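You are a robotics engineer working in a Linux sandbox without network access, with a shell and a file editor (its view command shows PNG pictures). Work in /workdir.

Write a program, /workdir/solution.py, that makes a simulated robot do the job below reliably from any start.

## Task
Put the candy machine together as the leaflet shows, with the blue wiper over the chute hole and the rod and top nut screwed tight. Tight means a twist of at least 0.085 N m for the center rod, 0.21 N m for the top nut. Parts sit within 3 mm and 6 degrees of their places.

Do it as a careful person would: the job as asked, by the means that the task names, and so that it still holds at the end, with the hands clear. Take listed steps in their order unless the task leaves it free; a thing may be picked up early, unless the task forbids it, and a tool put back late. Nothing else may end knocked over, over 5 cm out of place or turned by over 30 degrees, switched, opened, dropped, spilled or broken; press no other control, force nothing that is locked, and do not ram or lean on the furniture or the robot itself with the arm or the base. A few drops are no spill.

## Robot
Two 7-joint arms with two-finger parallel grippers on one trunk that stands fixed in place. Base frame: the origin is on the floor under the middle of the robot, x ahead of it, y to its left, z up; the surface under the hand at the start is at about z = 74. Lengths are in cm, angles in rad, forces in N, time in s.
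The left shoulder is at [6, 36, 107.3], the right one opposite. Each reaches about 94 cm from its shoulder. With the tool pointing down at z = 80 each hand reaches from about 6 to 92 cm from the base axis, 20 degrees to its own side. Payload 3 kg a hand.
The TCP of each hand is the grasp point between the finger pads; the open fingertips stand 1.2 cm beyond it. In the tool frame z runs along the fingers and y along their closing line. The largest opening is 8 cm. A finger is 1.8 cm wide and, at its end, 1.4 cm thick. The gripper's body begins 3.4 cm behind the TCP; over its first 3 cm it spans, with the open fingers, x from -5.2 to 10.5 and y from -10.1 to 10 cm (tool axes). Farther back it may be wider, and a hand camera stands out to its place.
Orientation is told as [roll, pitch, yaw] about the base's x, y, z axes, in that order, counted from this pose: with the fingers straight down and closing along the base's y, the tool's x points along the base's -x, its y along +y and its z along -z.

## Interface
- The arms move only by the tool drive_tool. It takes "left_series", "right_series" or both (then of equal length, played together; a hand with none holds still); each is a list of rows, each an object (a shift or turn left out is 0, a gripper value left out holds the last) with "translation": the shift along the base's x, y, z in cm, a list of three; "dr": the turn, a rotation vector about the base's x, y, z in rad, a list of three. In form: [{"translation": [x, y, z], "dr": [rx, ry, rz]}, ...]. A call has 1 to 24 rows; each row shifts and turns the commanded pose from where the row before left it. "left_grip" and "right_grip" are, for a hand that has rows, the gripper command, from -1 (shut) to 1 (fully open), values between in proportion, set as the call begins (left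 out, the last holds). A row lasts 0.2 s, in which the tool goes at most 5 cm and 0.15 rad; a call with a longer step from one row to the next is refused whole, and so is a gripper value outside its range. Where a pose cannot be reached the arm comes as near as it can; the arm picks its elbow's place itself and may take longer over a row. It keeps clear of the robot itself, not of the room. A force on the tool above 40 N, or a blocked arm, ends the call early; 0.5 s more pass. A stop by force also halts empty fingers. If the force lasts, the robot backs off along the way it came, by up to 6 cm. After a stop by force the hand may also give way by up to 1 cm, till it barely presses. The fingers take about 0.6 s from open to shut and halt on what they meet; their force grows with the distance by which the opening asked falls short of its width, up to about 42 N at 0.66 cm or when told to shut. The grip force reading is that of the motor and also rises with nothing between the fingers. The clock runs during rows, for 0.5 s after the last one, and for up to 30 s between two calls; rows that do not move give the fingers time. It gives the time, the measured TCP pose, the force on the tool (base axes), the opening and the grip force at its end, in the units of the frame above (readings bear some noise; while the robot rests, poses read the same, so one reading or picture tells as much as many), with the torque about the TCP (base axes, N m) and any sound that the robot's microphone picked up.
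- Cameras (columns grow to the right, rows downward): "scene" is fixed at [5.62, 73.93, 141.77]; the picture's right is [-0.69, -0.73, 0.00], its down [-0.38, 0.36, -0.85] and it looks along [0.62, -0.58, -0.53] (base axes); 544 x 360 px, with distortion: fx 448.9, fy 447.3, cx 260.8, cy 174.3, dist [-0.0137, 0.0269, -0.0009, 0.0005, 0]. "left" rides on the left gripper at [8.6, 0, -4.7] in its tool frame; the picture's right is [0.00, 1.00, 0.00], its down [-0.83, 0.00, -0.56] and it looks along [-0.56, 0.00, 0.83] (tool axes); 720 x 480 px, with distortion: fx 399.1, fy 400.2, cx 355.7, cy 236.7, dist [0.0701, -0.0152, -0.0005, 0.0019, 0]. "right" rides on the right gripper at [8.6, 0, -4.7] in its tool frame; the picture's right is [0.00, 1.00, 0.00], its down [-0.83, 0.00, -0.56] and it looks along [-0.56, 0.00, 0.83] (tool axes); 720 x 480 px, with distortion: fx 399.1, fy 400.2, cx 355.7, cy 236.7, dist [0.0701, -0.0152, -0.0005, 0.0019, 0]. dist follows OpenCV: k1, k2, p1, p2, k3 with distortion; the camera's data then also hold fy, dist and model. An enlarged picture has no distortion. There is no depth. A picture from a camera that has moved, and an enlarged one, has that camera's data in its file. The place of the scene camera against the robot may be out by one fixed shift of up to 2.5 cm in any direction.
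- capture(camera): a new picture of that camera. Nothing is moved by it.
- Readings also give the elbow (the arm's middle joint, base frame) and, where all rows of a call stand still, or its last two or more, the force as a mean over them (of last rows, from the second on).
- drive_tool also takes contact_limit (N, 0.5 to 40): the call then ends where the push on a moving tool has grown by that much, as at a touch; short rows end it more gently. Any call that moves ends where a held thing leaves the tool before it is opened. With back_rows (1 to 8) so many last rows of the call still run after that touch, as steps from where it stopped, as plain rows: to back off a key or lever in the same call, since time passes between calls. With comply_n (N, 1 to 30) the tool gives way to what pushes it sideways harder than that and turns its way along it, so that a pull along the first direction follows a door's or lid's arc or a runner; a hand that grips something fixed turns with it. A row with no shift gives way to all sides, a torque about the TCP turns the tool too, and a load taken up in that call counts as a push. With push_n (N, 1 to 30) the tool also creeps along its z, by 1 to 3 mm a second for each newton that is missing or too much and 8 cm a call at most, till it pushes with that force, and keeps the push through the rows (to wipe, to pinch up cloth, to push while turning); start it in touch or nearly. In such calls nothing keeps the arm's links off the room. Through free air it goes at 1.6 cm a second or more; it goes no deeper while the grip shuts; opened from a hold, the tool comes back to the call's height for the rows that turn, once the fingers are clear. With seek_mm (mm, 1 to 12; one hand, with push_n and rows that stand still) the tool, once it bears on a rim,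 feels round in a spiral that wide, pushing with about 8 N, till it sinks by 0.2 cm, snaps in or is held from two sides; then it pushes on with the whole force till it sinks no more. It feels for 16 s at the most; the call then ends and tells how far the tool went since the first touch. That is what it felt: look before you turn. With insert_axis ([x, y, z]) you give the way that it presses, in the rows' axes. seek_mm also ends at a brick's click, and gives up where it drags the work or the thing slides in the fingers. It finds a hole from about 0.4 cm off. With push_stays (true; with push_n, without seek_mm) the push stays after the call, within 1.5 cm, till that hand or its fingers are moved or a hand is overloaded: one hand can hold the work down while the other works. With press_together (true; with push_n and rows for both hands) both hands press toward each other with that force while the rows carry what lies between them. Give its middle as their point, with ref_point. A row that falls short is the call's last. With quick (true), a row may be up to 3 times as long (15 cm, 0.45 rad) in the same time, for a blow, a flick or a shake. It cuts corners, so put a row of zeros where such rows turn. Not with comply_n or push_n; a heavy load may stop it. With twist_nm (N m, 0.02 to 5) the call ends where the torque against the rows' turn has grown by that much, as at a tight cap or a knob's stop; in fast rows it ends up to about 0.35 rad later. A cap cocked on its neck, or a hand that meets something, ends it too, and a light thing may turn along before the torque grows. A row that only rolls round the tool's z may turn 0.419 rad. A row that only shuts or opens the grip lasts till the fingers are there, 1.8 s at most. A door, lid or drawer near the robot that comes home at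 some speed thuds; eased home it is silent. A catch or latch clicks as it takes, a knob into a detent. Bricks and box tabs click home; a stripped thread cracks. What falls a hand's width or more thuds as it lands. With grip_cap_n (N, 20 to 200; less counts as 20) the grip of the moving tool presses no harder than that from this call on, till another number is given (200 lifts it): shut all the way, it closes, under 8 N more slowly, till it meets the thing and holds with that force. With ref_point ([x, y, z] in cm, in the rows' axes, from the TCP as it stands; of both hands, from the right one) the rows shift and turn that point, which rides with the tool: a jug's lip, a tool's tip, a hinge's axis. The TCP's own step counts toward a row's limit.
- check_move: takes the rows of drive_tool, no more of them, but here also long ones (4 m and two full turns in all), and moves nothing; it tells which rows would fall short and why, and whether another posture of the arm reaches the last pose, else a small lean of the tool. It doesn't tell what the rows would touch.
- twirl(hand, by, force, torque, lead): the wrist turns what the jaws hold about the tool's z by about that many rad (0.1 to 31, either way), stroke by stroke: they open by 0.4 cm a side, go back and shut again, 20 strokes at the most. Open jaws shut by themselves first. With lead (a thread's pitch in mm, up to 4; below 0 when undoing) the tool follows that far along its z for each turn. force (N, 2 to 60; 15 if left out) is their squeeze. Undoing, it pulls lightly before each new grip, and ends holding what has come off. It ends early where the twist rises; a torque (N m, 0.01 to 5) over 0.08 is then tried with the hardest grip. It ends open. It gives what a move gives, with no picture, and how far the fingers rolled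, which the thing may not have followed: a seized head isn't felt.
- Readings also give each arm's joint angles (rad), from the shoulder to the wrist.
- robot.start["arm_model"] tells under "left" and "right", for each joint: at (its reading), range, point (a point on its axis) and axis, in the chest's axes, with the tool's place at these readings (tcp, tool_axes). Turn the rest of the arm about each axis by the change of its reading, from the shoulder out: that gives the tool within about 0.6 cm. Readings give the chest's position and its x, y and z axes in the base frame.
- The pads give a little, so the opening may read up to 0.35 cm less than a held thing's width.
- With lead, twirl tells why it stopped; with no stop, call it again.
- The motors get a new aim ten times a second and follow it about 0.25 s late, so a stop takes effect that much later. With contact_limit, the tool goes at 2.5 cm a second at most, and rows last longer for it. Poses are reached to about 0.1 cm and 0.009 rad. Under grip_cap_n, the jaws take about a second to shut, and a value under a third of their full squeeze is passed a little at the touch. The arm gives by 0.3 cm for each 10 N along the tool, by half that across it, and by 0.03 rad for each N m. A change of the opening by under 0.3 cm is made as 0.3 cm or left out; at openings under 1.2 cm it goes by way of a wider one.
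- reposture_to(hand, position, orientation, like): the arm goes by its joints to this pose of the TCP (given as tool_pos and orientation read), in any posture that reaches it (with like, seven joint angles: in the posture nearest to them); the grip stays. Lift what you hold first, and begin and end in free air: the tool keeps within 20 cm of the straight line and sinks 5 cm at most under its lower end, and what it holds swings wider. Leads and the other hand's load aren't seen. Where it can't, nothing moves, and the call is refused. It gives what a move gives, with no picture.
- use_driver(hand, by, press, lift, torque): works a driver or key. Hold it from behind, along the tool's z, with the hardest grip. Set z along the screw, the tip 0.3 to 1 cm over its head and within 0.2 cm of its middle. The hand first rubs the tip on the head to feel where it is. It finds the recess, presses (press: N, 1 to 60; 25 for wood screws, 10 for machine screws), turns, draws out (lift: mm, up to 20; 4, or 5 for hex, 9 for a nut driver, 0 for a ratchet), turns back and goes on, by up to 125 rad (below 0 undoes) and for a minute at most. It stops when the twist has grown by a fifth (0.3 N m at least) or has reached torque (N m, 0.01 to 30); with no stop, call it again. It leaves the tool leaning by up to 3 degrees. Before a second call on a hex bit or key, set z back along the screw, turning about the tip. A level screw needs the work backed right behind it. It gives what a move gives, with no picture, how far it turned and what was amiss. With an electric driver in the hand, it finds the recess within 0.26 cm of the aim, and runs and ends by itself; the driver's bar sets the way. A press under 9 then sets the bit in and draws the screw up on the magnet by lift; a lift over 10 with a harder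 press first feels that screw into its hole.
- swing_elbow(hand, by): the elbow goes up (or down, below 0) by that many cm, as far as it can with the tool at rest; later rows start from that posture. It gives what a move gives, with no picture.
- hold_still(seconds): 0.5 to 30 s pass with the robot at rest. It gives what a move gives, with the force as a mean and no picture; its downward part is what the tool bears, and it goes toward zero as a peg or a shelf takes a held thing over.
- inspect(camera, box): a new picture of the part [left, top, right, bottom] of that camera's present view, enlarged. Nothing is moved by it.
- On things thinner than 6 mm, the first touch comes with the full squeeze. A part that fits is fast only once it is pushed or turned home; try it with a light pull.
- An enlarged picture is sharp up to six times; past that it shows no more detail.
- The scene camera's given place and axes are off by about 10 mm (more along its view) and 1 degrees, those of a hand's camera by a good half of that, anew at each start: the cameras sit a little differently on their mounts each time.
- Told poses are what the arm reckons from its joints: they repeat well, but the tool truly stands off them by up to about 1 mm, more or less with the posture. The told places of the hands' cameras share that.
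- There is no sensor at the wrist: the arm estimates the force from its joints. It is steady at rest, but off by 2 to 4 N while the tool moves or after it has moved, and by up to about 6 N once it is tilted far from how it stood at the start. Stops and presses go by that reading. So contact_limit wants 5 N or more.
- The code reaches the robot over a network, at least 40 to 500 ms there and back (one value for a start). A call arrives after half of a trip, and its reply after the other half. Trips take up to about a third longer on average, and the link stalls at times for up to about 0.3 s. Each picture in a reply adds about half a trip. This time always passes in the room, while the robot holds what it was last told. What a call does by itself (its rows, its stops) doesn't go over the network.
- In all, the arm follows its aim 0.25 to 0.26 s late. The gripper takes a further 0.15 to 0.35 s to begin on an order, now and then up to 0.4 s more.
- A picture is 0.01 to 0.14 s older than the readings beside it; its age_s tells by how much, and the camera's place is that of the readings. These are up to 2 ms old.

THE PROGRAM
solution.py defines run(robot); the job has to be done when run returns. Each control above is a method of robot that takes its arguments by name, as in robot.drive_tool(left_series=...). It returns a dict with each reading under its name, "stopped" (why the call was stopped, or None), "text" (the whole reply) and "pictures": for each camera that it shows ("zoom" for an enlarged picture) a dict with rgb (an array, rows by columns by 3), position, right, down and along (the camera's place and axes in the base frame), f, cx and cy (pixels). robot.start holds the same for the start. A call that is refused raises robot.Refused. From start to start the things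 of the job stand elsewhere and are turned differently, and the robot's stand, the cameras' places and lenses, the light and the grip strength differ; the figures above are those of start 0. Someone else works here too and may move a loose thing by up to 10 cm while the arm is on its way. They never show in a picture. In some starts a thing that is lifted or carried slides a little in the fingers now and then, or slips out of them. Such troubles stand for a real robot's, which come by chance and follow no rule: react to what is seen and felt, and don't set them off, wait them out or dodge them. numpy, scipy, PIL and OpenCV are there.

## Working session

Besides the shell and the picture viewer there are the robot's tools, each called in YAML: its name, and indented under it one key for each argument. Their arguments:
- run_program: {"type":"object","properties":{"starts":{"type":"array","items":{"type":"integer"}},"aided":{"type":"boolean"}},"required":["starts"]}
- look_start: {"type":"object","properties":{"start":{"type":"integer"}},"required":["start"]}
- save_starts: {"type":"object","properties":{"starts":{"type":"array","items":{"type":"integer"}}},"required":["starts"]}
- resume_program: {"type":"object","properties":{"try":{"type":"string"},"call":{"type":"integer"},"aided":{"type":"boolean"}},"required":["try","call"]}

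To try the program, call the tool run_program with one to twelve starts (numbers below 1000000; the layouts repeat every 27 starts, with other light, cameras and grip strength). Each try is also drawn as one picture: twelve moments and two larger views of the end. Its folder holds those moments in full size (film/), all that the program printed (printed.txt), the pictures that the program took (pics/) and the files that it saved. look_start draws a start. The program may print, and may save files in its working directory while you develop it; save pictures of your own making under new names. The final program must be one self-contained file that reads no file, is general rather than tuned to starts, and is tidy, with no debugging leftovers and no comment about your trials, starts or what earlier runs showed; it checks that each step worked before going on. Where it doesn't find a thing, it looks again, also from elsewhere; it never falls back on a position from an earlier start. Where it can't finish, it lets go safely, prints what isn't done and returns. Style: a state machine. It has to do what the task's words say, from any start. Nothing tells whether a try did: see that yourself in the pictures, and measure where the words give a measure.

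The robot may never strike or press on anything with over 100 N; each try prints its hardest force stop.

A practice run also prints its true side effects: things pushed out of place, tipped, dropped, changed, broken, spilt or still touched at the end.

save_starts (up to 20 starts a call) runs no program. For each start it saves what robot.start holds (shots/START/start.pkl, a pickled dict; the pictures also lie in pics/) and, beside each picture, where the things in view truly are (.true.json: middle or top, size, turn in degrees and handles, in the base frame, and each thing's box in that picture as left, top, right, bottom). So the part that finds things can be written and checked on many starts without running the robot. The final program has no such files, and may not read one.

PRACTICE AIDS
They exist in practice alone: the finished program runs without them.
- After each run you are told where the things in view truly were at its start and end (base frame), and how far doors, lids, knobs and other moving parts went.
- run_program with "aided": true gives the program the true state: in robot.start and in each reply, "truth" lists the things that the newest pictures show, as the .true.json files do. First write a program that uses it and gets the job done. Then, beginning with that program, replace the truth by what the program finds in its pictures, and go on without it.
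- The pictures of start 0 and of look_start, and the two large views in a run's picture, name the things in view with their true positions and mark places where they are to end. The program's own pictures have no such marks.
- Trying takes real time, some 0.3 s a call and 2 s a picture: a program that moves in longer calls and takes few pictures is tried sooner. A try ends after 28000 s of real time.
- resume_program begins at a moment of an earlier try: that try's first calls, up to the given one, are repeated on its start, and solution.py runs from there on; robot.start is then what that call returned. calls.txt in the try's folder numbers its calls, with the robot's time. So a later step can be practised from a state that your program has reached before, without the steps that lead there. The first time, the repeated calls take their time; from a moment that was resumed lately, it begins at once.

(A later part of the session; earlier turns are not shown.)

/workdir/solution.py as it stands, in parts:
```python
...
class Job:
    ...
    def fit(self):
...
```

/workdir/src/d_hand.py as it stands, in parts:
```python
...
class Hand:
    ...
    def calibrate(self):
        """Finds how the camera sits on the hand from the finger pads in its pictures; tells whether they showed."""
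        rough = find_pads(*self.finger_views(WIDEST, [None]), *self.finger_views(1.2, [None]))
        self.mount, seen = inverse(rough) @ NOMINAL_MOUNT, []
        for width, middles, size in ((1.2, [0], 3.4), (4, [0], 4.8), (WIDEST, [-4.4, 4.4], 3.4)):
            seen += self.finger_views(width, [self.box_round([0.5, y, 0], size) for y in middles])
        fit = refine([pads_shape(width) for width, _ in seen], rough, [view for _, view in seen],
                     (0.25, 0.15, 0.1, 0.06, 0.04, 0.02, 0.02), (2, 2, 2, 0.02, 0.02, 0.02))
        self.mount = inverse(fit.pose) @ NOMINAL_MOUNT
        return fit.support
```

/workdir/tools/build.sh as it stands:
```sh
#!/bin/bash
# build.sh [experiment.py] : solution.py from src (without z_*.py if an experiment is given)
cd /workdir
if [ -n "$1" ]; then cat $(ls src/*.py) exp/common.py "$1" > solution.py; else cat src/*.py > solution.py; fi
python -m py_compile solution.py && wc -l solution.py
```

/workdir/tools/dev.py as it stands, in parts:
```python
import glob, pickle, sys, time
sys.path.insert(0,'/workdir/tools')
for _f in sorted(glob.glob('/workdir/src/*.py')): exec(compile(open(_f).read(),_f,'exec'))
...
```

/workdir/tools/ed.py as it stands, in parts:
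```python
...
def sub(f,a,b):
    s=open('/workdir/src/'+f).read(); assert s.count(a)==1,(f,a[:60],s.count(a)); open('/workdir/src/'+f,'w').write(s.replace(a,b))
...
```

```bash
cd /workdir; python - <<'E'
import sys; sys.path.insert(0,'/workdir/tools'); from ed import *
sub('d_hand.py','''in its pictures; tells whether they showed."""''','''in its pictures; tells how well they fit."""''') if False else None
E
cat tools/ed.py; sed -i 's/in its pictures; tells whether they showed/in its pictures; tells how well they fit/' src/d_hand.py; grep -n "how well they fit" src/d_hand.py; cp -r src src_031; tools/build.sh exp/full.py; wc -l solution.py; python -c "import ast;ast.parse(open('solution.py').read())"; cat exp/full.py
```

```text
import re
def sub(f,a,b):
    s=open('/workdir/src/'+f).read(); assert s.count(a)==1,(f,a[:60],s.count(a)); open('/workdir/src/'+f,'w').write(s.replace(a,b))
def subfn(f,name,new):
    """replaces a function or method (indent taken from new)"""
    s=open('/workdir/src/'+f).read(); new=new.strip('\n'); L=s.split('\n')
    idx=[i for i,l in enumerate(L) if re.match(r'\s*def %s\('%name,l)]; assert len(idx)==1,(name,idx)
    i=idx[0]; ind=len(L[i])-len(L[i].lstrip()); j=i+1
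    while j<len(L) and (not L[j].strip() or len(L[j])-len(L[j].lstrip())>ind): j+=1
    while not L[j-1].strip(): j-=1
    open('/workdir/src/'+f,'w').write('\n'.join(L[:i]+new.split('\n')+L[j:]))
273:        """Finds how the camera sits on the hand from the finger pads in its pictures; tells how well they fit."""
2413 solution.py
2413 solution.py
```

run_program:
  starts: [5006,5032,82,5022,5012,5024,5017,86,99,102,105,106]

```text
start 5006: the program ran to its end; ended at 1457 s after 898 calls; force stops 0; side effects: none; picture: runs/031_start5006/film.png
truly, at the start (base frame, cm): drive gear middle [78.0, -18.7, 76.0], turned -59.0 degrees; portion wheel middle [60.9, -13.2, 76.1], turned -11.0 degrees; wiper middle [58.6, -30.4, 75.6], turned -168.0 degrees; globe middle [61.6, 40.8, 80.5], turned -152.0 degrees; globe lid middle [79.7, 28.0, 75.6], turned -108.0 degrees; catch dish middle [71.3, 27.5, 75.9], turned -97.0 degrees; center rod middle [70.8, -26.7, 80.3], turned -7.0 degrees; top nut middle [69.6, -3.9, 76.0], turned -65.0 degrees; candy machine base middle [70.8, 10.2, 80.5], turned -90.0 degrees; wheel board middle [67.1, -15.2, 75.1], turned -97.0 degrees; candy machine handle middle [74.0, 3.4, 78.1], turned to -720.0 degrees (shut -720.0, open 720.0); globe board middle [69.4, 36.9, 74.4], turned -91.0 degrees
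truly, at the end (base frame, cm): portion wheel middle [74.2, 10.1, 83.0], turned 29.0 degrees; wiper middle [72.6, 10.2, 85.1], turned -90.0 degrees; globe middle [74.2, 10.3, 89.2], turned 156.0 degrees; globe lid middle [74.2, 10.2, 95.0], turned -79.0 degrees; catch dish middle [64.7, 10.4, 76.0], turned 14.0 degrees; center rod middle [74.1, 10.2, 91.5], turned 124.0 degrees; top nut middle [74.1, 10.2, 96.9], turned 42.0 degrees; globe board middle [69.4, 36.9, 74.4], turned -91.0 degrees
truly, parts that move: candy machine handle turns from -720 (shut) to 720 (open) degrees: -720 at the start, -720 to -720 on the way, -720 at the end
pick: the wheel slipped out of the fingers
pick: the wheel is no longer where it was

start 5032: the program ran to its end; ended at 1352 s after 817 calls; force stops 0; side effects: none; picture: runs/031_start5032/film.png
truly, at the start (base frame, cm): drive gear middle [61.0, -15.2, 76.3], turned -148.0 degrees; portion wheel middle [75.8, -14.9, 76.1], turned 141.0 degrees; wiper middle [63.2, -29.7, 75.8], turned 94.0 degrees; globe middle [75.0, 49.3, 80.5], turned 5.0 degrees; globe lid middle [75.7, 25.2, 75.7], turned 16.0 degrees; catch dish middle [66.4, 31.4, 75.9], turned 73.0 degrees; center rod middle [73.8, -28.9, 80.3], turned 2.0 degrees; top nut middle [59.9, -4.6, 76.0], turned 61.0 degrees; candy machine base middle [70.8, 10.2, 80.5], turned -90.0 degrees; candy machine handle middle [74.0, 3.4, 78.1], turned to -720.0 degrees (shut -720.0, open 720.0); wheel board middle [68.5, -18.1, 75.1], turned -88.0 degrees; globe board middle [68.8, 36.9, 74.4], turned -105.0 degrees
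truly, at the end (base frame, cm): drive gear middle [74.1, 10.1, 82.4], turned -31.0 degrees; portion wheel middle [74.1, 10.1, 83.0], turned -90.0 degrees; wiper middle [72.5, 10.1, 85.1], turned -92.0 degrees; globe middle [74.1, 10.1, 89.2], turned 30.0 degrees; globe lid middle [74.0, 10.1, 95.0], turned -136.0 degrees; catch dish middle [64.7, 10.2, 76.0], turned -173.0 degrees; center rod middle [74.0, 10.1, 91.5], turned 133.0 degrees; top nut middle [74.0, 10.1, 96.9], turned -139.0 degrees; globe board middle [68.8, 36.9, 74.4], turned -105.0 degrees; wheel board middle [68.5, -18.1, 75.1], turned -88.0 degrees
truly, parts that move: candy machine handle turns from -720 (shut) to 720 (open) degrees: -720 at the start, -720 to -720 on the way, -720 at the end
pick: the wheel is no longer where it was
fit: the globe does not go down into its seat
fit: the dish does not go down into its seat

start 82: the program ran to its end; ended at 1187 s after 679 calls; force stops 0; side effects: none; picture: runs/031_start82/film.png
truly, at the start (base frame, cm): drive gear middle [37.9, -44.6, 76.0], turned -150.0 degrees; portion wheel middle [46.9, -53.5, 76.1], turned 93.0 degrees; wiper middle [26.7, -63.3, 75.8], turned -41.0 degrees; globe middle [87.2, -8.7, 80.5], turned 85.0 degrees; globe lid middle [69.4, -18.8, 75.7], turned -92.0 degrees; catch dish middle [81.9, -26.9, 75.9], turned -79.0 degrees; center rod middle [35.4, -67.9, 80.3], turned -50.0 degrees; top nut middle [33.5, -71.7, 76.0], turned 102.0 degrees; candy machine handle middle [58.3, -46.4, 78.1], turned to -720.0 degrees (shut -720.0, open 720.0); wheel board middle [40.7, -57.0, 75.1], turned -140.0 degrees; candy machine base middle [60.8, -39.3, 80.5], turned -135.0 degrees
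truly, at the end (base frame, cm): portion wheel middle [63.3, -41.5, 83.0], turned -15.0 degrees; wiper middle [62.2, -40.4, 85.1], turned -135.0 degrees; globe middle [63.3, -41.5, 89.2], turned 165.0 degrees; globe lid middle [63.3, -41.5, 95.0], turned 104.0 degrees; catch dish middle [56.5, -35.0, 76.0], turned -63.0 degrees; center rod middle [63.2, -41.5, 91.5], turned 87.0 degrees; top nut middle [63.2, -41.5, 96.9], turned -134.0 degrees; candy machine base middle [61.0, -39.3, 80.5], turned -134.0 degrees; candy machine handle middle [58.5, -46.4, 78.1], turned to -720.0 degrees (shut -720.0, open 720.0); candy machine leaflet middle [77.2, -55.5, 87.3], turned -133.0 degrees
truly, parts that move: candy machine handle turns from -720 (shut) to 720 (open) degrees: -720 at the start, -720 to -720 on the way, -720 at the end

start 5022: the program ran to its end; ended at 1313 s after 801 calls; force stops 0; side effects: none; picture: runs/031_start5022/film.png
truly, at the start (base frame, cm): drive gear middle [59.2, -18.5, 76.3], turned -175.0 degrees; portion wheel middle [67.2, -5.4, 76.1], turned 81.0 degrees; wiper middle [67.3, -31.2, 75.8], turned -75.0 degrees; globe middle [73.5, 50.7, 80.5], turned 146.0 degrees; globe lid middle [73.6, 23.8, 75.7], turned 106.0 degrees; catch dish middle [60.3, 25.9, 75.9], turned -144.0 degrees; center rod middle [74.1, -28.4, 80.3], turned 2.0 degrees; top nut middle [80.1, 0.3, 75.1], turned 89.0 degrees; wheel board middle [68.6, -17.6, 75.1], turned -88.0 degrees; candy machine base middle [70.8, 10.2, 80.5], turned -90.0 degrees; candy machine handle middle [74.0, 3.4, 78.1], turned to -720.0 degrees (shut -720.0, open 720.0); globe board middle [67.5, 38.5, 74.4], turned -92.0 degrees
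truly, at the end (base frame, cm): drive gear middle [74.2, 10.2, 82.4], turned 149.0 degrees; portion wheel middle [74.1, 10.1, 83.0], turned 89.0 degrees; wiper middle [72.6, 10.2, 85.1], turned -90.0 degrees; globe middle [74.2, 10.3, 89.2], turned 88.0 degrees; globe lid middle [74.1, 10.3, 95.0], turned -25.0 degrees; catch dish middle [64.7, 10.4, 76.0], turned -165.0 degrees; center rod middle [74.1, 10.2, 91.5], turned 136.0 degrees; top nut middle [74.1, 10.2, 96.9], turned -29.0 degrees; globe board middle [67.5, 38.5, 74.4], turned -92.0 degrees
truly, parts that move: candy machine handle turns from -720 (shut) to 720 (open) degrees: -720 at the start, -720 to -720 on the way, -720 at the end
bring_out: the nut is no longer where it was

start 5012: the program ran to its end; ended at 1332 s after 738 calls; force stops 0; side effects: none; picture: runs/031_start5012/film.png
truly, at the start (base frame, cm): drive gear middle [61.9, -23.9, 76.1], turned 80.0 degrees; portion wheel middle [72.9, -15.2, 76.1], turned 158.0 degrees; wiper middle [63.6, -36.2, 75.8], turned -100.0 degrees; globe middle [69.7, 44.6, 80.5], turned 51.0 degrees; globe lid middle [77.4, 27.8, 75.7], turned -36.0 degrees; catch dish middle [62.9, 25.1, 75.9], turned 175.0 degrees; center rod middle [77.7, -35.8, 80.3], turned -1.0 degrees; top nut middle [78.6, -31.2, 76.0], turned 98.0 degrees; candy machine base middle [70.8, 5.2, 80.5], turned -90.0 degrees; candy machine handle middle [74.0, -1.6, 78.1], turned to -720.0 degrees (shut -720.0, open 720.0); globe board middle [68.1, 30.8, 74.4], turned -98.0 degrees; wheel board middle [72.8, -24.7, 75.1], turned -91.0 degrees
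truly, at the end (base frame, cm): portion wheel middle [74.0, 5.0, 83.0], turned -90.0 degrees; wiper middle [72.5, 5.1, 85.1], turned -91.0 degrees; globe middle [74.0, 5.0, 89.2], turned -57.0 degrees; globe lid middle [74.0, 5.1, 95.0], turned 163.0 degrees; catch dish middle [64.5, 5.1, 76.0], turned -85.0 degrees; center rod middle [74.0, 5.1, 91.5], turned 149.0 degrees; top nut middle [74.0, 5.1, 96.9], turned 150.0 degrees; globe board middle [68.1, 30.8, 74.4], turned -98.0 degrees; wheel board middle [72.8, -24.7, 75.1], turned -91.0 degrees
truly, parts that move: candy machine handle turns from -720 (shut) to 720 (open) degrees: -720 at the start, -720 to -720 on the way, -720 at the end

start 5024: the program ran to its end; ended at 1335 s after 777 calls; force stops 0; side effects: none; picture: runs/031_start5024/film.png
truly, at the start (base frame, cm): drive gear middle [81.4, -18.1, 75.9], turned -108.0 degrees; portion wheel middle [58.2, -5.0, 75.9], turned 99.0 degrees; wiper middle [67.6, -27.1, 75.8], turned -19.0 degrees; globe middle [76.2, 49.1, 80.5], turned 115.0 degrees; globe lid middle [75.7, 28.7, 75.7], turned 142.0 degrees; catch dish middle [61.6, 30.9, 75.9], turned -98.0 degrees; center rod middle [74.8, -27.3, 80.3], turned 0.0 degrees; top nut middle [84.2, -1.5, 75.1], turned 101.0 degrees; candy machine base middle [70.8, 10.2, 80.5], turned -90.0 degrees; wheel board middle [69.8, -16.3, 75.1], turned -90.0 degrees; candy machine handle middle [74.0, 3.4, 78.1], turned to -720.0 degrees (shut -720.0, open 720.0); globe board middle [68.8, 41.0, 74.4], turned -94.0 degrees
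truly, at the end (base frame, cm): portion wheel middle [74.0, 10.2, 83.0], turned -92.0 degrees; wiper middle [72.5, 10.2, 85.1], turned -91.0 degrees; globe middle [74.1, 10.2, 89.2], turned 69.0 degrees; globe lid middle [74.1, 10.1, 95.0], turned -24.0 degrees; catch dish middle [64.7, 10.4, 76.0], turned 23.0 degrees; center rod middle [74.0, 10.2, 91.5], turned 116.0 degrees; top nut middle [74.0, 10.2, 96.9], turned 42.0 degrees; globe board middle [68.8, 41.0, 74.4], turned -94.0 degrees
truly, parts that move: candy machine handle turns from -720 (shut) to 720 (open) degrees: -720 at the start, -720 to -720 on the way, -720 at the end

start 5017: the program ran to its end; ended at 1531 s after 932 calls; force stops 0; side effects: none; picture: runs/031_start5017/film.png
truly, at the start (base frame, cm): drive gear middle [63.8, -23.8, 76.1], turned -7.0 degrees; portion wheel middle [76.6, -18.5, 76.1], turned 129.0 degrees; wiper middle [63.5, -41.0, 75.5], turned 121.0 degrees; globe middle [71.8, 37.8, 80.5], turned 51.0 degrees; globe lid middle [82.5, 18.6, 75.7], turned 21.0 degrees; catch dish middle [66.7, 18.1, 75.7], turned 158.0 degrees; center rod middle [79.8, -37.3, 80.3], turned 0.0 degrees; top nut middle [86.8, -45.8, 75.1], turned 82.0 degrees; wheel board middle [74.8, -26.3, 75.1], turned -90.0 degrees
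truly, at the end (base frame, cm): drive gear middle [79.1, 0.2, 82.4], turned 149.0 degrees; portion wheel middle [79.0, 0.2, 83.0], turned -91.0 degrees; wiper middle [77.5, 0.2, 85.1], turned -89.0 degrees; globe middle [79.1, 0.2, 89.2], turned -103.0 degrees; globe lid middle [79.1, 0.2, 95.0], turned -63.0 degrees; catch dish middle [69.7, 0.3, 76.0], turned -26.0 degrees; center rod middle [79.1, 0.2, 91.5], turned 157.0 degrees; top nut middle [79.1, 0.2, 96.9], turned 13.0 degrees; wheel board middle [74.8, -26.3, 75.1], turned -90.0 degrees; globe board middle [76.6, 31.9, 74.4], turned -86.0 degrees
truly, parts that move: candy machine handle turns from -720 (shut) to 720 (open) degrees: -720 at the start, -720 to -720 on the way, -720 at the end

start 86: the program ran to its end; ended at 1425 s after 851 calls; force stops 0; side effects: none; picture: runs/031_start86/film.png
truly, at the start (base frame, cm): drive gear middle [58.4, -6.5, 76.3], turned 111.0 degrees; portion wheel middle [75.8, -17.0, 76.1], turned 104.0 degrees; wiper middle [63.3, -38.8, 75.4], turned 17.0 degrees; globe middle [68.4, 47.8, 80.5], turned -26.0 degrees; globe lid middle [76.0, 17.5, 75.6], turned -178.0 degrees; catch dish middle [66.3, 28.9, 75.9], turned 28.0 degrees; center rod middle [71.8, -32.7, 80.3], turned -2.0 degrees; top nut middle [81.0, -29.3, 75.1], turned 103.0 degrees; candy machine base middle [70.8, 5.2, 80.5], turned -90.0 degrees; wheel board middle [67.2, -21.6, 75.1], turned -92.0 degrees; globe board middle [72.1, 33.4, 74.4], turned -89.0 degrees; candy machine handle middle [74.0, -1.6, 78.1], turned to -720.0 degrees (shut -720.0, open 720.0); candy machine leaflet middle [95.2, 5.9, 87.3], turned -90.0 degrees
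truly, at the end (base frame, cm): drive gear middle [74.1, 5.3, 82.4], turned -150.0 degrees; portion wheel middle [74.1, 5.3, 83.0], turned -150.0 degrees; wiper middle [72.5, 5.2, 85.1], turned -90.0 degrees; globe middle [74.0, 5.2, 89.2], turned 160.0 degrees; globe lid middle [74.0, 5.2, 95.0], turned -154.0 degrees; catch dish middle [64.7, 5.3, 76.0], turned -90.0 degrees; center rod middle [74.0, 5.2, 91.5], turned 123.0 degrees; top nut middle [74.0, 5.2, 96.9], turned 5.0 degrees; globe board middle [72.1, 33.4, 74.4], turned -89.0 degrees; wheel board middle [67.2, -21.6, 75.1], turned -92.0 degrees
truly, parts that move: candy machine handle turns from -720 (shut) to 720 (open) degrees: -720 at the start, -720 to -719.1 on the way, -719.1 at the end
fit: the wiper slipped out of the fingers
fit: the dish slipped out of the fingers

start 99: the program ran to its end; ended at 1427 s after 858 calls; force stops 0; side effects: none; picture: runs/031_start99/film.png
truly, at the start (base frame, cm): drive gear middle [62.1, -9.3, 76.3], turned -65.0 degrees; portion wheel middle [73.3, -6.8, 76.1], turned -50.0 degrees; wiper middle [81.3, -29.7, 75.6], turned -178.0 degrees; globe middle [71.9, 47.0, 80.5], turned -91.0 degrees; globe lid middle [69.0, 29.5, 75.7], turned -129.0 degrees; catch dish middle [60.0, 45.5, 75.9], turned -172.0 degrees; center rod middle [74.8, -27.3, 80.3], turned 0.0 degrees; top nut middle [78.4, -21.9, 76.0], turned -12.0 degrees; candy machine base middle [70.8, 10.2, 80.5], turned -90.0 degrees; candy machine handle middle [74.0, 3.4, 78.1], turned to -720.0 degrees (shut -720.0, open 720.0); globe board middle [66.0, 40.8, 74.4], turned -96.0 degrees; wheel board middle [69.8, -16.3, 75.1], turned -90.0 degrees;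 candy machine leaflet middle [93.8, 14.9, 87.3], turned -93.0 degrees
truly, at the end (base frame, cm): portion wheel middle [74.0, 10.3, 83.0], turned 29.0 degrees; wiper middle [72.4, 10.3, 85.1], turned -90.0 degrees; globe middle [74.1, 10.2, 89.2], turned 108.0 degrees; globe lid middle [74.1, 10.2, 95.0], turned 67.0 degrees; catch dish middle [64.6, 10.3, 76.0], turned -11.0 degrees; center rod middle [74.0, 10.2, 91.5], turned 124.0 degrees; top nut middle [74.0, 10.2, 96.9], turned -28.0 degrees; globe board middle [66.0, 40.8, 74.4], turned -96.0 degrees
truly, parts that move: candy machine handle turns from -720 (shut) to 720 (open) degrees: -720 at the start, -720 to -720 on the way, -720 at the end
fit: the wiper slipped out of the fingers
pick: the nut is no longer where it was

start 102: the program ran to its end; ended at 1434 s after 732 calls; force stops 0; side effects: none; picture: runs/031_start102/film.png
truly, at the start (base frame, cm): drive gear middle [59.7, -15.6, 76.2], turned -177.0 degrees; portion wheel middle [70.6, -6.7, 76.1], turned -28.0 degrees; wiper middle [80.5, -17.9, 75.7], turned -97.0 degrees; globe middle [68.4, 49.7, 80.5], turned 81.0 degrees; globe lid middle [78.2, 34.6, 75.7], turned -9.0 degrees; catch dish middle [67.3, 25.7, 75.9], turned -109.0 degrees; center rod middle [73.6, -27.6, 80.3], turned -9.0 degrees; top nut middle [66.5, -28.6, 76.0], turned -41.0 degrees; wheel board middle [70.3, -16.0, 75.1], turned -99.0 degrees; candy machine base middle [70.8, 10.2, 80.5], turned -90.0 degrees; candy machine handle middle [74.0, 3.4, 78.1], turned to -720.0 degrees (shut -720.0, open 720.0); globe board middle [72.5, 40.0, 74.4], turned -88.0 degrees; candy machine leaflet middle [94.6, 10.2, 87.3], turned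 -90.0 degrees
truly, at the end (base frame, cm): drive gear middle [74.0, 10.2, 82.4], turned -31.0 degrees; portion wheel middle [74.0, 10.2, 83.0], turned -31.0 degrees; wiper middle [72.5, 10.3, 85.1], turned -92.0 degrees; globe middle [74.1, 10.3, 89.2], turned 77.0 degrees; globe lid middle [74.1, 10.2, 95.0], turned -175.0 degrees; catch dish middle [64.6, 10.3, 76.0], turned 17.0 degrees; center rod middle [74.0, 10.2, 91.5], turned 123.0 degrees; top nut middle [74.0, 10.2, 96.9], turned -29.0 degrees; globe board middle [72.5, 40.0, 74.4], turned -88.0 degrees
truly, parts that move: candy machine handle turns from -720 (shut) to 720 (open) degrees: -720 at the start, -720 to -720 on the way, -720 at the end
pick: the wiper is no longer where it was

start 105: the program ran to its end; ended at 1725 s after 991 calls; force stops 0; side effects: none; picture: runs/031_start105/film.png
truly, at the start (base frame, cm): drive gear middle [77.6, -8.0, 76.3], turned -5.0 degrees; portion wheel middle [65.6, -3.8, 76.1], turned -110.0 degrees; wiper middle [79.9, -31.6, 75.4], turned 48.0 degrees; globe middle [69.9, 49.9, 80.5], turned -169.0 degrees; globe lid middle [74.4, 26.3, 75.7], turned 16.0 degrees; catch dish middle [60.5, 24.3, 75.6], turned -178.0 degrees; center rod middle [73.0, -26.5, 80.3], turned 0.0 degrees; top nut middle [62.5, -19.4, 76.0], turned 134.0 degrees; candy machine base middle [70.8, 10.2, 80.5], turned -90.0 degrees; globe board middle [71.5, 38.9, 74.4], turned -89.0 degrees; candy machine handle middle [74.0, 3.4, 78.1], turned to -720.0 degrees (shut -720.0, open 720.0); wheel board middle [68.0, -15.5, 75.1], turned -90.0 degrees; candy machine leaflet middle [94.4, 10.7, 87.3], turned -91.0 degrees
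truly, at the end (base frame, cm): drive gear middle [74.0, 10.1, 82.4], turned -30.0 degrees; portion wheel middle [74.0, 10.1, 83.0], turned -90.0 degrees; wiper middle [72.5, 10.2, 85.1], turned -90.0 degrees; globe middle [74.0, 10.2, 89.2], turned -58.0 degrees; globe lid middle [74.0, 10.2, 95.0], turned -144.0 degrees; catch dish middle [64.6, 10.4, 76.0], turned 48.0 degrees; center rod middle [74.0, 10.2, 91.5], turned 122.0 degrees; top nut middle [74.0, 10.2, 96.9], turned 78.0 degrees; globe board middle [71.5, 38.9, 74.4], turned -89.0 degrees
truly, parts that move: candy machine handle turns from -720 (shut) to 720 (open) degrees: -720 at the start, -720 to -720 on the way, -720 at the end
fit: the gear slipped out of the fingers
fit: the wiper does not go down into its seat
set_down: the wiper slipped out of the fingers

start 106: the program ran to its end; ended at 1476 s after 944 calls; force stops 0; side effects: none; picture: runs/031_start106/film.png
truly, at the start (base frame, cm): drive gear middle [64.2, -10.8, 76.3], turned -71.0 degrees; portion wheel middle [76.7, -15.2, 76.1], turned 107.0 degrees; wiper middle [70.0, -31.0, 75.8], turned -13.0 degrees; globe middle [73.3, 46.0, 80.5], turned 113.0 degrees; globe lid middle [81.9, 27.1, 75.7], turned 37.0 degrees; catch dish middle [70.4, 29.6, 75.9], turned 125.0 degrees; center rod middle [79.6, -30.0, 80.3], turned 12.0 degrees; top nut middle [82.8, -24.7, 76.0], turned -77.0 degrees; candy machine base middle [75.8, 5.2, 80.5], turned -90.0 degrees; wheel board middle [72.4, -20.3, 75.1], turned -78.0 degrees; globe board middle [72.7, 35.1, 74.4], turned -80.0 degrees; candy machine handle middle [79.0, -1.6, 78.1], turned to -720.0 degrees (shut -720.0, open 720.0); candy machine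 leaflet middle [98.2, 6.0, 87.3], turned -90.0 degrees
truly, at the end (base frame, cm): portion wheel middle [79.1, 5.1, 83.0], turned 149.0 degrees; wiper middle [77.6, 5.1, 85.1], turned -90.0 degrees; globe middle [79.0, 5.2, 89.2], turned -2.0 degrees; globe lid middle [79.0, 5.2, 95.0], turned 60.0 degrees; catch dish middle [69.7, 5.2, 76.0], turned -123.0 degrees; center rod middle [79.1, 5.2, 91.5], turned 141.0 degrees; top nut middle [79.1, 5.2, 96.9], turned -97.0 degrees; globe board middle [72.7, 35.1, 74.4], turned -80.0 degrees
truly, parts that move: candy machine handle turns from -720 (shut) to 720 (open) degrees: -720 at the start, -720 to -720 on the way, -720 at the end
pick: the gear is no longer where it was
fit: the globe slipped out of the fingers
pick: the globe slipped out of the fingers
```

```bash
cd /workdir; cat tools/sumlog.py | head -40; python tools/sumlog.py 031 t | cut -c1-230 | head -120; grep -c leant runs/031_*/printed.txt
```

```text
import sys,re,glob
for run in sorted(glob.glob(f'/workdir/runs/{sys.argv[1]}_*'),key=lambda r:int(r.split('start')[-1])):
    n=int(run.split('start')[-1]); out=[]; tw=[]
    try: L=open(run+'/log.txt').read().split('\n')
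    except FileNotFoundError: print(n,'no log'); continue
    st=''; seats=[]; sw=0; odd=[]
    for l in L:
        if l.startswith('=='): st=' '.join(l.split()[1:5]).replace(' call ','@')
        if l.startswith('!!') or 'SOUND' in l or 'REFUSED' in l or 'Traceback' in l: out.append(f'   [{st}] {l.strip()[:150]}')
        if 'STOP' in l and 'TOUCH' not in l and 'torque grew' not in l: out.append(f'   [{st}] '+l[l.index('STOP'):][:120])
        if l.startswith(('== BRING','== FIND','== SET')): odd.append(st)
        if l.startswith('  SEAT'): v=[float(x) for x in l.split('[')[1].strip(']').split()]; seats.append(f'{l.split()[1][:3]} {v[0]:.2f}/{v[1]:.2f}/{v[2]*57.3:.0f}')
        if l.startswith('  TWIST'):
            _,p,k,t=l.split()
            if not tw or tw[-1][0]!=p: tw.append([p])
            tw[-1].append(('|' if k!='1' else '')+str(round(float(t)*100)))
        m=re.search(r'swing (\d+) j',l)
        if m: sw=max(sw,int(m[1]))
    print(f'{n} (L{n%27})',[l for l in L if l.startswith('END')],'swing',sw,' '.join(odd[:6]))
    if 's' in sys.argv[2:]: print('   ',' '.join(seats))
    if 't' in sys.argv[2:]:
        for t in tw: print('   ',' '.join(t))
    print('\n'.join(out[:8])) if out else 0
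82 (L1) ['END t 1186.7 calls 679'] swing 18 
    rod |1 -1 0 -3 -3 |-5 |-8 |-7 |0 |4 |4 |-7 |-1 |-1 |-2 -1 -1 -2 0 |-8 17 9 12 16
    nut |0 |3 |3 |-3 |-3 |2 |1 |0 |-4 |-3 -1 -5 0 -1 |4 6 10 9 9 |-10 19 -3 10 36
86 (L5) ['END t 1424.6 calls 851'] swing 17 FIND wiper@270 FIND dish@778
    rod |-2 |2 |-2 |0 |1 |0 |1 |1 |-1 |-3 |-2 -2 3 3 9 |0 9 17 22 6
    nut |-4 |5 |1 |3 |-1 |-7 |5 |1 |-3 |6 |4 0 1 8 0 |-9 9 21 10 12 |-7 3 19 23 31
   [FIT wiper@245] SOUND ['heard: thud']
   [FIT wiper@245] !! TROUBLE the wiper slipped out of the fingers
   [FIT dish@746] !! TROUBLE the dish slipped out of the fingers
99 (L18) ['END t 1426.8 calls 858'] swing 19 FIND wiper@253 FIND nut@586
    rod |5 |3 |-1 |1 |0 |1 |-1 |-9 |0 |-2 |-4 0 1 5 4 |7 0 15 6 0 |1 16 27 14 6
    nut |0 |0 2 -1 -2 1 |5 |13 |0 |-1 |2 |-1 |-1 |-1 |-1 -2 -1 0 -3 |-12 0 -4 23 25 |-6 21 24 21 22 |-2 47 42 37 44
   [FIT wiper@237] SOUND ['heard: thud']
   [FIT wiper@237] !! TROUBLE the wiper slipped out of the fingers
   [PICK nut@564] !! TROUBLE the nut is no longer where it was
102 (L21) ['END t 1433.4 calls 732'] swing 21 FIND wiper@244
    rod |6 |0 |-10 |-1 |0 |0 |-5 |7 |1 |0 |-1 0 0 3 13 |2 18 20 9 1
    nut |-1 |9 |-2 |0 |0 |2 |-1 |1 |-6 |-1 |-1 -1 2 -4 6 |-23 3 39 23 30
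   [PICK wiper@223] !! TROUBLE the wiper is no longer where it was
105 (L24) ['END t 1724.9 calls 991'] swing 18 FIND gear@167 BRING_OUT wiper@331 SET_DOWN wiper@347 FIND wiper@367 SET_DOWN wiper@414 FIND wiper@430
    rod |1 -1 -2 1 -2 |9 |1 0 -1 -1 -1 |-2 |3 |0 |1 -1 -2 -1 -2 |0 |0 |1 |0 1 1 -2 -1 |0 -1 -1 1 0 |-1 0 -1 -1 8 |-10 14 26 30 17
    nut |-3 |-1 |6 |0 |-4 |7 |-2 |3 |-2 |3 |3 -3 7 0 7 |-11 -7 20 25 25 |-6 31 27 38 17
   [FIT gear@151] SOUND ['heard: thud']
   [FIT gear@151] !! TROUBLE the gear slipped out of the fingers
   [FIT wiper@399] STOP it fell short 
   [FIT wiper@399] !! TROUBLE the wiper does not go down into its seat
   [SET_DOWN wiper@414] SOUND ['heard: thud']
   [SET_DOWN wiper@414] !! TROUBLE the wiper slipped out of the fingers
106 (L25) ['END t 1475.7 calls 944'] swing 24 FIND gear@167 FIND globe@526 FIND globe@570
    rod |0 |-5 |-8 |-1 |1 |3 |6 |0 7 -1 2 -2 |-7 |0 -2 -3 -1 1 |-1 |1 -2 -2 -1 -2 |-2 |-2 |0 0 -1 -1 -1 |-9 8 43 19 18
    nut |-2 |-1 |3 |0 |0 |1 |2 |-3 |2 |-1 |0 |-2 |2 |-3 |8 |2 |2 |-2 |-2 -4 -3 -2 -3 |-3 -3 -2 5 -1 |4 11 -5 21 18 |13 1 -4 36 17
   [PICK gear@143] !! TROUBLE the gear is no longer where it was
   [FIT globe@510] !! TROUBLE the globe slipped out of the fingers
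   [PICK globe@544] !! TROUBLE the globe slipped out of the fingers
5006 (L11) ['END t 1457.2 calls 898'] swing 22 FIND wheel@211 FIND wheel@254
    rod |-1 |3 |1 0 -2 -1 -1 |-5 |-4 |-4 |1 |0 |1 -2 -1 -1 0 |1 |2 |1 0 -1 -1 6 |12 -1 9 8 2 |5 2 14 9 1 |-6 -6 15 9 3
    nut |-3 |9 |-2 |4 |-5 |1 |1 3 0 3 1 |-1 4 4 -2 7 |-1 -1 12 -11 -7 |-4 |-1 2 2 -5 -8 |-2 |5 -1 8 0 3 |-12 -10 20 25 31
   [PICK wheel@182] !! TROUBLE the wheel slipped out of the fingers
   [PICK wheel@233] !! TROUBLE the wheel is no longer where it was
5012 (L17) ['END t 1331.9 calls 738'] swing 20 
    rod |2 |-2 |0 |-1 |-2 -1 2 -1 -1 |-4 |1 |-3 |2 |0 -2 -2 1 -3 |-5 |-4 0 1 -2 0 |-5 12 1 24 17
    nut |0 |-3 |2 |-3 |-1 |2 |-3 |-3 |1 |-5 1 -2 -4 -2 |-1 9 8 14 18 |3 13 8 12 27
   [FIT dish@705] STOP stopped in row 2 (left hand): it sank and bears again, or is held from two sides ['the left tool went since the fir
5017 (L22) ['END t 1531.3 calls 932'] swing 21 BRING_OUT nut@523 SET_DOWN nut@557 FIND nut@581
    rod |-4 |1 |0 |-3 |-8 |4 |0 |5 |1 |2 -1 -1 -1 -1 |-1 |7 |2 -1 -2 -1 -1 |-6 |1 -2 -10 -9 -1 |0 |0 -8 -2 -2 2 |2 |-1 |-3 3 3 -1 -3 |0 -2 -2 -1 -2 |-4 7 7 10 19 |-8 24 19 9 4
    nut |-1 |-11 |3 |-4 |-2 |0 |-1 |4 |2 |-1 |-2 |-2 |-10 |-9 |1 |4 -3 -3 4 1 |-9 |-4 |6 |-2 0 -2 2 -2 |4 15 21 16 15 |39 28 14 2 36
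5022 (L0) ['END t 1313.2 calls 801'] swing 16 BRING_OUT nut@473 FIND nut@496
    rod |-2 -1 -1 0 -1 |0 |-1 |3 |-1 |1 1 -1 -2 0 |0 1 -1 -1 -1 |1 -1 -2 1 -1 |4 |1 |-1 |1 -1 -1 -1 -2 |14 4 1 11 21 |6 11 8 2 23
    nut |0 |0 |-3 |-5 |0 |-2 |0 |-3 |-8 |-2 0 -2 2 -3 |2 6 6 6 7 |-19 11 19 42 23
   [BRING_OUT nut@473] !! TROUBLE the nut is no longer where it was
5024 (L2) ['END t 1334.5 calls 777'] swing 34 BRING_OUT nut@423 SET_DOWN nut@458 FIND nut@480
    rod |1 |-1 |-2 |0 |-1 |-2 |-1 |0 |2 |0 |2 1 1 3 5 |-7 11 4 11 15 |20 17 9 21 18
    nut |1 |-3 |2 |1 |-1 |0 |-3 |2 |-2 |-3 |3 -3 -2 7 9 |-14 18 31 30 30
5032 (L10) ['END t 1351.6 calls 817'] swing 19 FIND wheel@199
    rod |-14 |2 |-5 |-1 |-8 |1 5 4 -2 -1 |-2 6 -1 0 -1 |0 2 1 -1 0 |-6 |-5 |-6 -3 -2 0 -1 |-7 16 17 22 7
    nut |3 |-14 |2 |3 |-4 |-2 |-11 |-3 |6 |-3 0 -2 1 -2 |2 2 -2 9 9 |-9 -4 17 28 35
   [PICK wheel@180] !! TROUBLE the wheel is no longer where it was
   [FIT globe@493] !! TROUBLE the globe does not go down into its seat
   [FIT dish@768] !! TROUBLE the dish does not go down into its seat
runs/031_start102/printed.txt:0
runs/031_start105/printed.txt:0
runs/031_start106/printed.txt:0
runs/031_start5006/printed.txt:0
runs/031_start5012/printed.txt:0
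runs/031_start5017/printed.txt:0
runs/031_start5022/printed.txt:0
runs/031_start5024/printed.txt:0
runs/031_start5032/printed.txt:0
runs/031_start82/printed.txt:0
runs/031_start86/printed.txt:0
runs/031_start99/printed.txt:0
```

```bash
cd /workdir; seg(){ awk -v a="$2" -v n="$3" '$0~a{f=1} f&&k<n{print; k++}' runs/031_start$1/log.txt | cut -c1-200; }; seg 5032 "== FIT globe call 493" 34; echo ......; seg 5032 "== FIT dish call 768" 40
```

```text
== FIT globe call 493 t=779
 > carry
    l drive17  c495 t=786 at [ 74.02   9.98 110.83] w=5.29 g=22 F=[ 1.3 -0.8 -0.6] M=[0.14 0.07 0.01] e=-9 off [ 0.04 -0.04 -0.06]  
    l go True [ 74.   10.  110.9] lean 0 yaw -62 off 0.08 swing 1 j=[ 0.3  0.6  0.   1.1 -0.   1.4 -0.7]
 > aim
    l drive1 contact_limit=7.0 c496 t=787 at [ 74.03   9.98 110.87] w=5.29 g=22 F=[ 1.4 -0.8 -0.6] M=[ 0.2   0.17 -0.03] e=-9 off [ 0.05 -0.04 -0.02]  
  refine globe v[71] s=0.77 [74.012  9.93  99.397] lean 0.4@-42 yaw -29.7 d [-0.003  0.045 -0.046] r [ 0.5  0.1 -0. ] (0.5s)
  search globe v[71] s=0.78 [74.082  9.984 99.392] lean 0.9@-104 yaw -29.4 d [ 0.066  0.099 -0.052] r [ 1.  -0.4  0.3] (1.9s)
  search machine v[72] s=0.58 [73.968  9.877 74.063] lean 0.1@-167 yaw -177.8 d [-0.039 -0.085  0.096] r [  0.1  -0.1 -12.6] (2.0s)
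  refine machine v[72, 73] s=0.49 [73.968  9.882 74.08 ] lean 0.1@-159 yaw -166.1 d [-0.04  -0.08   0.113] r [ 0.  -0.1 -0.9] (1.1s)
  refine machine v[72, 73] s=0.61 [73.958  9.888 74.095] lean 0.1@-139 yaw -177.8 d [-0.01   0.011  0.032] r [ 0.   0.1 -0. ] (1.1s)
 > aim
    l drive26 contact_limit=7.0 c504 t=804 at [73.96  9.98 98.09] w=5.27 g=21 F=[ 0.4 -1.2  0.6] M=[0.06 0.   0.15] e=-8 off [ 0.03 -0.02  0.01]  
  refine globe v[74] s=0.46 [73.952  9.873 86.615] lean 0.1@51 yaw -42.3 d [-0.024  0.031  0.007] r [0. 0. 0.] (0.4s)
  search globe v[74] s=0.77 [73.844 10.559 86.169] lean 9.0@-79 yaw -42.5 d [-0.133  0.717 -0.439] r [ 8.9  1.8 -0.5] (2.2s)
  search machine v[75] s=0.57 [73.922  9.998 74.108] lean 0.2@-55 yaw 179.9 d [-0.022  0.122  0.013] r [ 0.1  0.1 -2.3] (2.1s)
  refine machine v[75, 76] s=0.52 [73.923  9.987 74.093] lean 0.2@-42 yaw -177.7 d [-0.022  0.111 -0.001] r [0.1 0.1 0.1] (1.2s)
  refine machine v[75, 76] s=0.58 [73.908 10.019 74.109] lean 0.4@-53 yaw 180.0 d [-0.014  0.021  0.   ] r [0.1 0.1 0.1] (0.9s)
 > lower
    l drive2 contact_limit=7.0 c511 t=816 at [73.91 10.33 97.56] w=5.27 g=20 F=[-0.1 -1.4  0.1] M=[0.15 0.13 0.15] e=-7 off [ 0.03 -0.02 -0.04]  
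    l drive3 contact_limit=7.0 c512 t=817 at [73.78 10.74 97.04] w=5.27 g=21 F=[ 0.7 -1.  -0.1] M=[0.2  0.09 0.17] e=-6 off [-0.02 -0.05  0.01]  
    l drive4 contact_limit=7.0 c513 t=819 at [73.84 10.95 96.93] w=5.27 g=21 F=[ 1.4 -2.4  4.2] M=[0.35 0.11 0.07] e=-6 off [ 0.04 -0.11  0.26]  
    l drive4 contact_limit=7.0 c514 t=821 at [73.73 11.31 96.43] w=5.27 g=21 F=[ 0.1 -1.3 -0.6] M=[ 0.18  0.05 -0.06] e=-6 off [ 0.02 -0.02  0.04]  
    l drive8 contact_limit=7.0 c515 t=823 at [73.79 11.23 96.15] w=5.27 g=20 F=[-0.7 -2.2  5.5] M=[ 0.3  -0.07  0.18] e=-6 off [ 0.08 -0.1   0.46]  
    l drive2 contact_limit=7.0 c516 t=824 at [73.82 11.23 95.94] w=5.29 g=21 F=[ 0.7 -2.1  7. ] M=[ 0.3  -0.06  0.14] e=-6 off [ 0.11 -0.1   0.65]  
    l drive20 contact_limit=7.0 c517 t=827 at [73.78 11.1  95.85] w=5.27 g=20 F=[ 0.5 -3.4  1.7] M=[ 0.19 -0.01  0.14] e=-6 off [ 0.07 -0.23  1.55] STOP stopped in row 11 (left hand): TOUCH 
  refine globe v[77] s=0.49 [74.134  9.745 83.981] lean 1.0@135 yaw -44.9 d [ 0.041 -0.001 -0.003] r [-0.2 -0.2 -0.1] (0.5s)
  search globe v[77] s=0.77 [74.027 10.667 84.006] lean 3.3@-121 yaw -44.6 d [-0.067  0.921  0.021] r [ 3.3 -1.2  0.2] (1.6s)
!! TROUBLE the globe does not go down into its seat
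== RECOVER globe call 519 t=828
 > withdraw
 > withdraw
    l drive1 left_grip=-1.0 c520 t=831 at [73.75 11.23 95.9 ] w=5.27 g=20 F=[ 1.2 -3.3  3.2] M=[ 0.11 -0.31  0.05] e=-6 off [-0.01  0.    0.  ]  
 > lift_clear
......
== FIT dish call 768 t=1288
 > carry
    l drive26  c771 t=1294 at [62.13  8.36 83.76] w=5.17 g=21 F=[ 1.2 -1.2  1.5] M=[0.31 0.12 0.14] e=-22 off [-0.03  0.   -0.04]  
    l swing_elbow {'by': 20} c772 t=1296 at [62.21  8.44 83.73] w=5.17 g=21 F=[ 1.4 -0.6  1.4] M=[0.26 0.43 0.07] e=-16 stopped=None | []
    l drive1  c773 t=1297 at [62.07  8.31 83.84] w=5.17 g=21 F=[ 1.7 -0.1  1.3] M=[ 0.21  0.33 -0.01] e=-16 off [-0.09 -0.05  0.04]  
    l go True [62.2  8.4 83.8] lean 29 yaw 30 off 0.11 swing 8 j=[ 0.9  0.6 -0.4  2.1 -0.6  0.4  1.6]
 > aim
    l drive1 contact_limit=7.0 c774 t=1297 at [62.07  8.32 83.84] w=5.17 g=21 F=[ 1.7 -0.1  1.3] M=[ 0.2   0.33 -0.02] e=-16 off [-0.09 -0.04  0.04]  
  refine dish v[110] s=0.66 [61.772  8.146 81.583] lean 0.7@-51 yaw 119.8 d [ 0.029  0.008 -0.013] r [ 0.4  0.3 -0.6] (0.0s)
  search dish v[110] s=0.71 [61.707  8.2   81.603] lean 1.4@-71 yaw 118.9 d [-0.037  0.061  0.008] r [ 1.3  0.3 -1.5] (0.3s)
  search dish v[110] s=0.72 [61.717  8.206 81.603] lean 1.5@-72 yaw 120.7 d [-0.027  0.068  0.008] r [1.3 0.3 0.3] (0.3s)
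  search machine v[111] s=0.62 [74.009 10.173 74.05 ] lean 0.1@50 yaw -179.8 d [-0.001  0.221 -0.007] r [-0.  0. -0.] (0.6s)
  refine machine v[111, 112] s=0.51 [73.916  9.982 74.102] lean 0.1@-113 yaw -179.9 d [-0.094  0.03   0.045] r [ 0.1 -0.  -0.1] (0.2s)
  refine machine v[111, 112] s=0.64 [73.985 10.141 74.062] lean 0.1@-5 yaw 180.0 d [-0.024 -0.032  0.013] r [ 0.1  0.  -0.2] (0.2s)
 > lower
    l drive11 contact_limit=7.0 c781 t=1306 at [64.25  9.87 79.24] w=5.17 g=21 F=[-0.8 -0.9  2.1] M=[0.25 0.1  0.06] e=-17 off [-0.06 -0.01  0.04]  
    l drive3 contact_limit=7.0 c782 t=1307 at [64.56 10.05 78.65] w=5.17 g=21 F=[ 0.3 -1.8  2.3] M=[0.11 0.24 0.28] e=-18 off [-0.07 -0.04  0.06]  
    l drive4 contact_limit=7.0 c783 t=1308 at [64.76 10.21 78.26] w=5.17 g=22 F=[ 0.1 -0.8  1.5] M=[0.04 0.32 0.26] e=-18 off [-0.08 -0.04  0.06]  
    l drive3 contact_limit=7.0 c784 t=1309 at [64.93 10.27 77.92] w=5.17 g=21 F=[ 0.  -0.6  1.9] M=[0.05 0.27 0.18] e=-18 off [-0.06 -0.08  0.02]  
    l drive6 contact_limit=7.0 c785 t=1311 at [64.82 10.2  77.72] w=5.17 g=21 F=[-2.3 -0.6  2.3] M=[ 0.16  0.23 -0.01] e=-18 off [-0.17 -0.15  0.39] STOP stopped in row 6 (left hand): TOUCH 
  refine dish v[113] s=0.74 [64.471 10.016 75.492] lean 0.4@62 yaw 120.4 d [-0.009 -0.013  0.007] r [-0.2  0.1  0.2] (0.1s)
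  search dish v[113] s=0.81 [64.695 10.135 75.227] lean 4.8@33 yaw 121.0 d [ 0.216  0.106 -0.258] r [-2.5  3.9  0.8] (0.4s)
!! TROUBLE the dish does not go down into its seat
== RECOVER dish call 787 t=1312
 > withdraw
 > withdraw
    l drive1 left_grip=-1.0 c788 t=1313 at [64.85 10.24 77.76] w=5.17 g=21 F=[-2.1 -0.8  2.6] M=[ 0.16  0.23 -0.01] e=-18 off [0.01 0.01 0.  ]  
 > lift_clear
    l drive5 contact_limit=15 c789 t=1315 at [64.93 10.27 79.23] w=5.17 g=21 F=[-0.1 -0.4  2.1] M=[ 0.13  0.25 -0.07] e=-17 off [ 0.09  0.04 -0.03]  
    l drive4  c790 t=1316 at [63.67  9.67 82.83] w=5.17 g=21 F=[0.3 0.  1.5] M=[0.05 0.18 0.  ] e=-16 off [ 0.07  0.14 -0.07]  
== FIT dish call 790 t=1316
 > carry
    l drive2  c792 t=1317 at [61.26  8.31 84.06] w=5.17 g=20 F=[ 0.6 -1.7  0.7] M=[0.29 0.05 0.16] e=-18 off [ 0.09  0.05 -0.04]  
    l go True [61.2  8.3 84.1] lean 33 yaw 29 off 0.11 swing 11 j=[ 1.   0.6 -0.5  2.1 -0.7  0.3  1.8]
 > aim
    l drive1 contact_limit=7.0 c793 t=1318 at [61.27  8.33 84.07] w=5.17 g=21 F=[ 0.7 -1.4  0.6] M=[0.24 0.06 0.13] e=-18 off [ 0.1   0.07 -0.03]  
  refine dish v[114] s=0.61 [61.296  8.354 81.574] lean 0.3@-99 yaw 119.8 d [-0.011 -0.009  0.042] r [-0.1  0.   0. ] (0.1s)
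  search dish v[114] s=0.69 [61.312  8.352 81.781] lean 6.1@-150 yaw 121.4 d [ 0.005 -0.011  0.249] r [ 2.7 -5.3  1.6] (0.4s)
  search dish v[114] s=0.73 [61.152  8.334 81.817] lean 6.7@-145 yaw 121.2 d [-0.155 -0.028  0.285] r [ 3.5 -5.4  1.4] (0.6s)
  search machine v[115] s=0.59 [74.014 10.211 74.047] lean 0.2@-66 yaw -179.5 d [ 0.028  0.069 -0.015] r [0.2 0.1 0.5] (1.1s)
```

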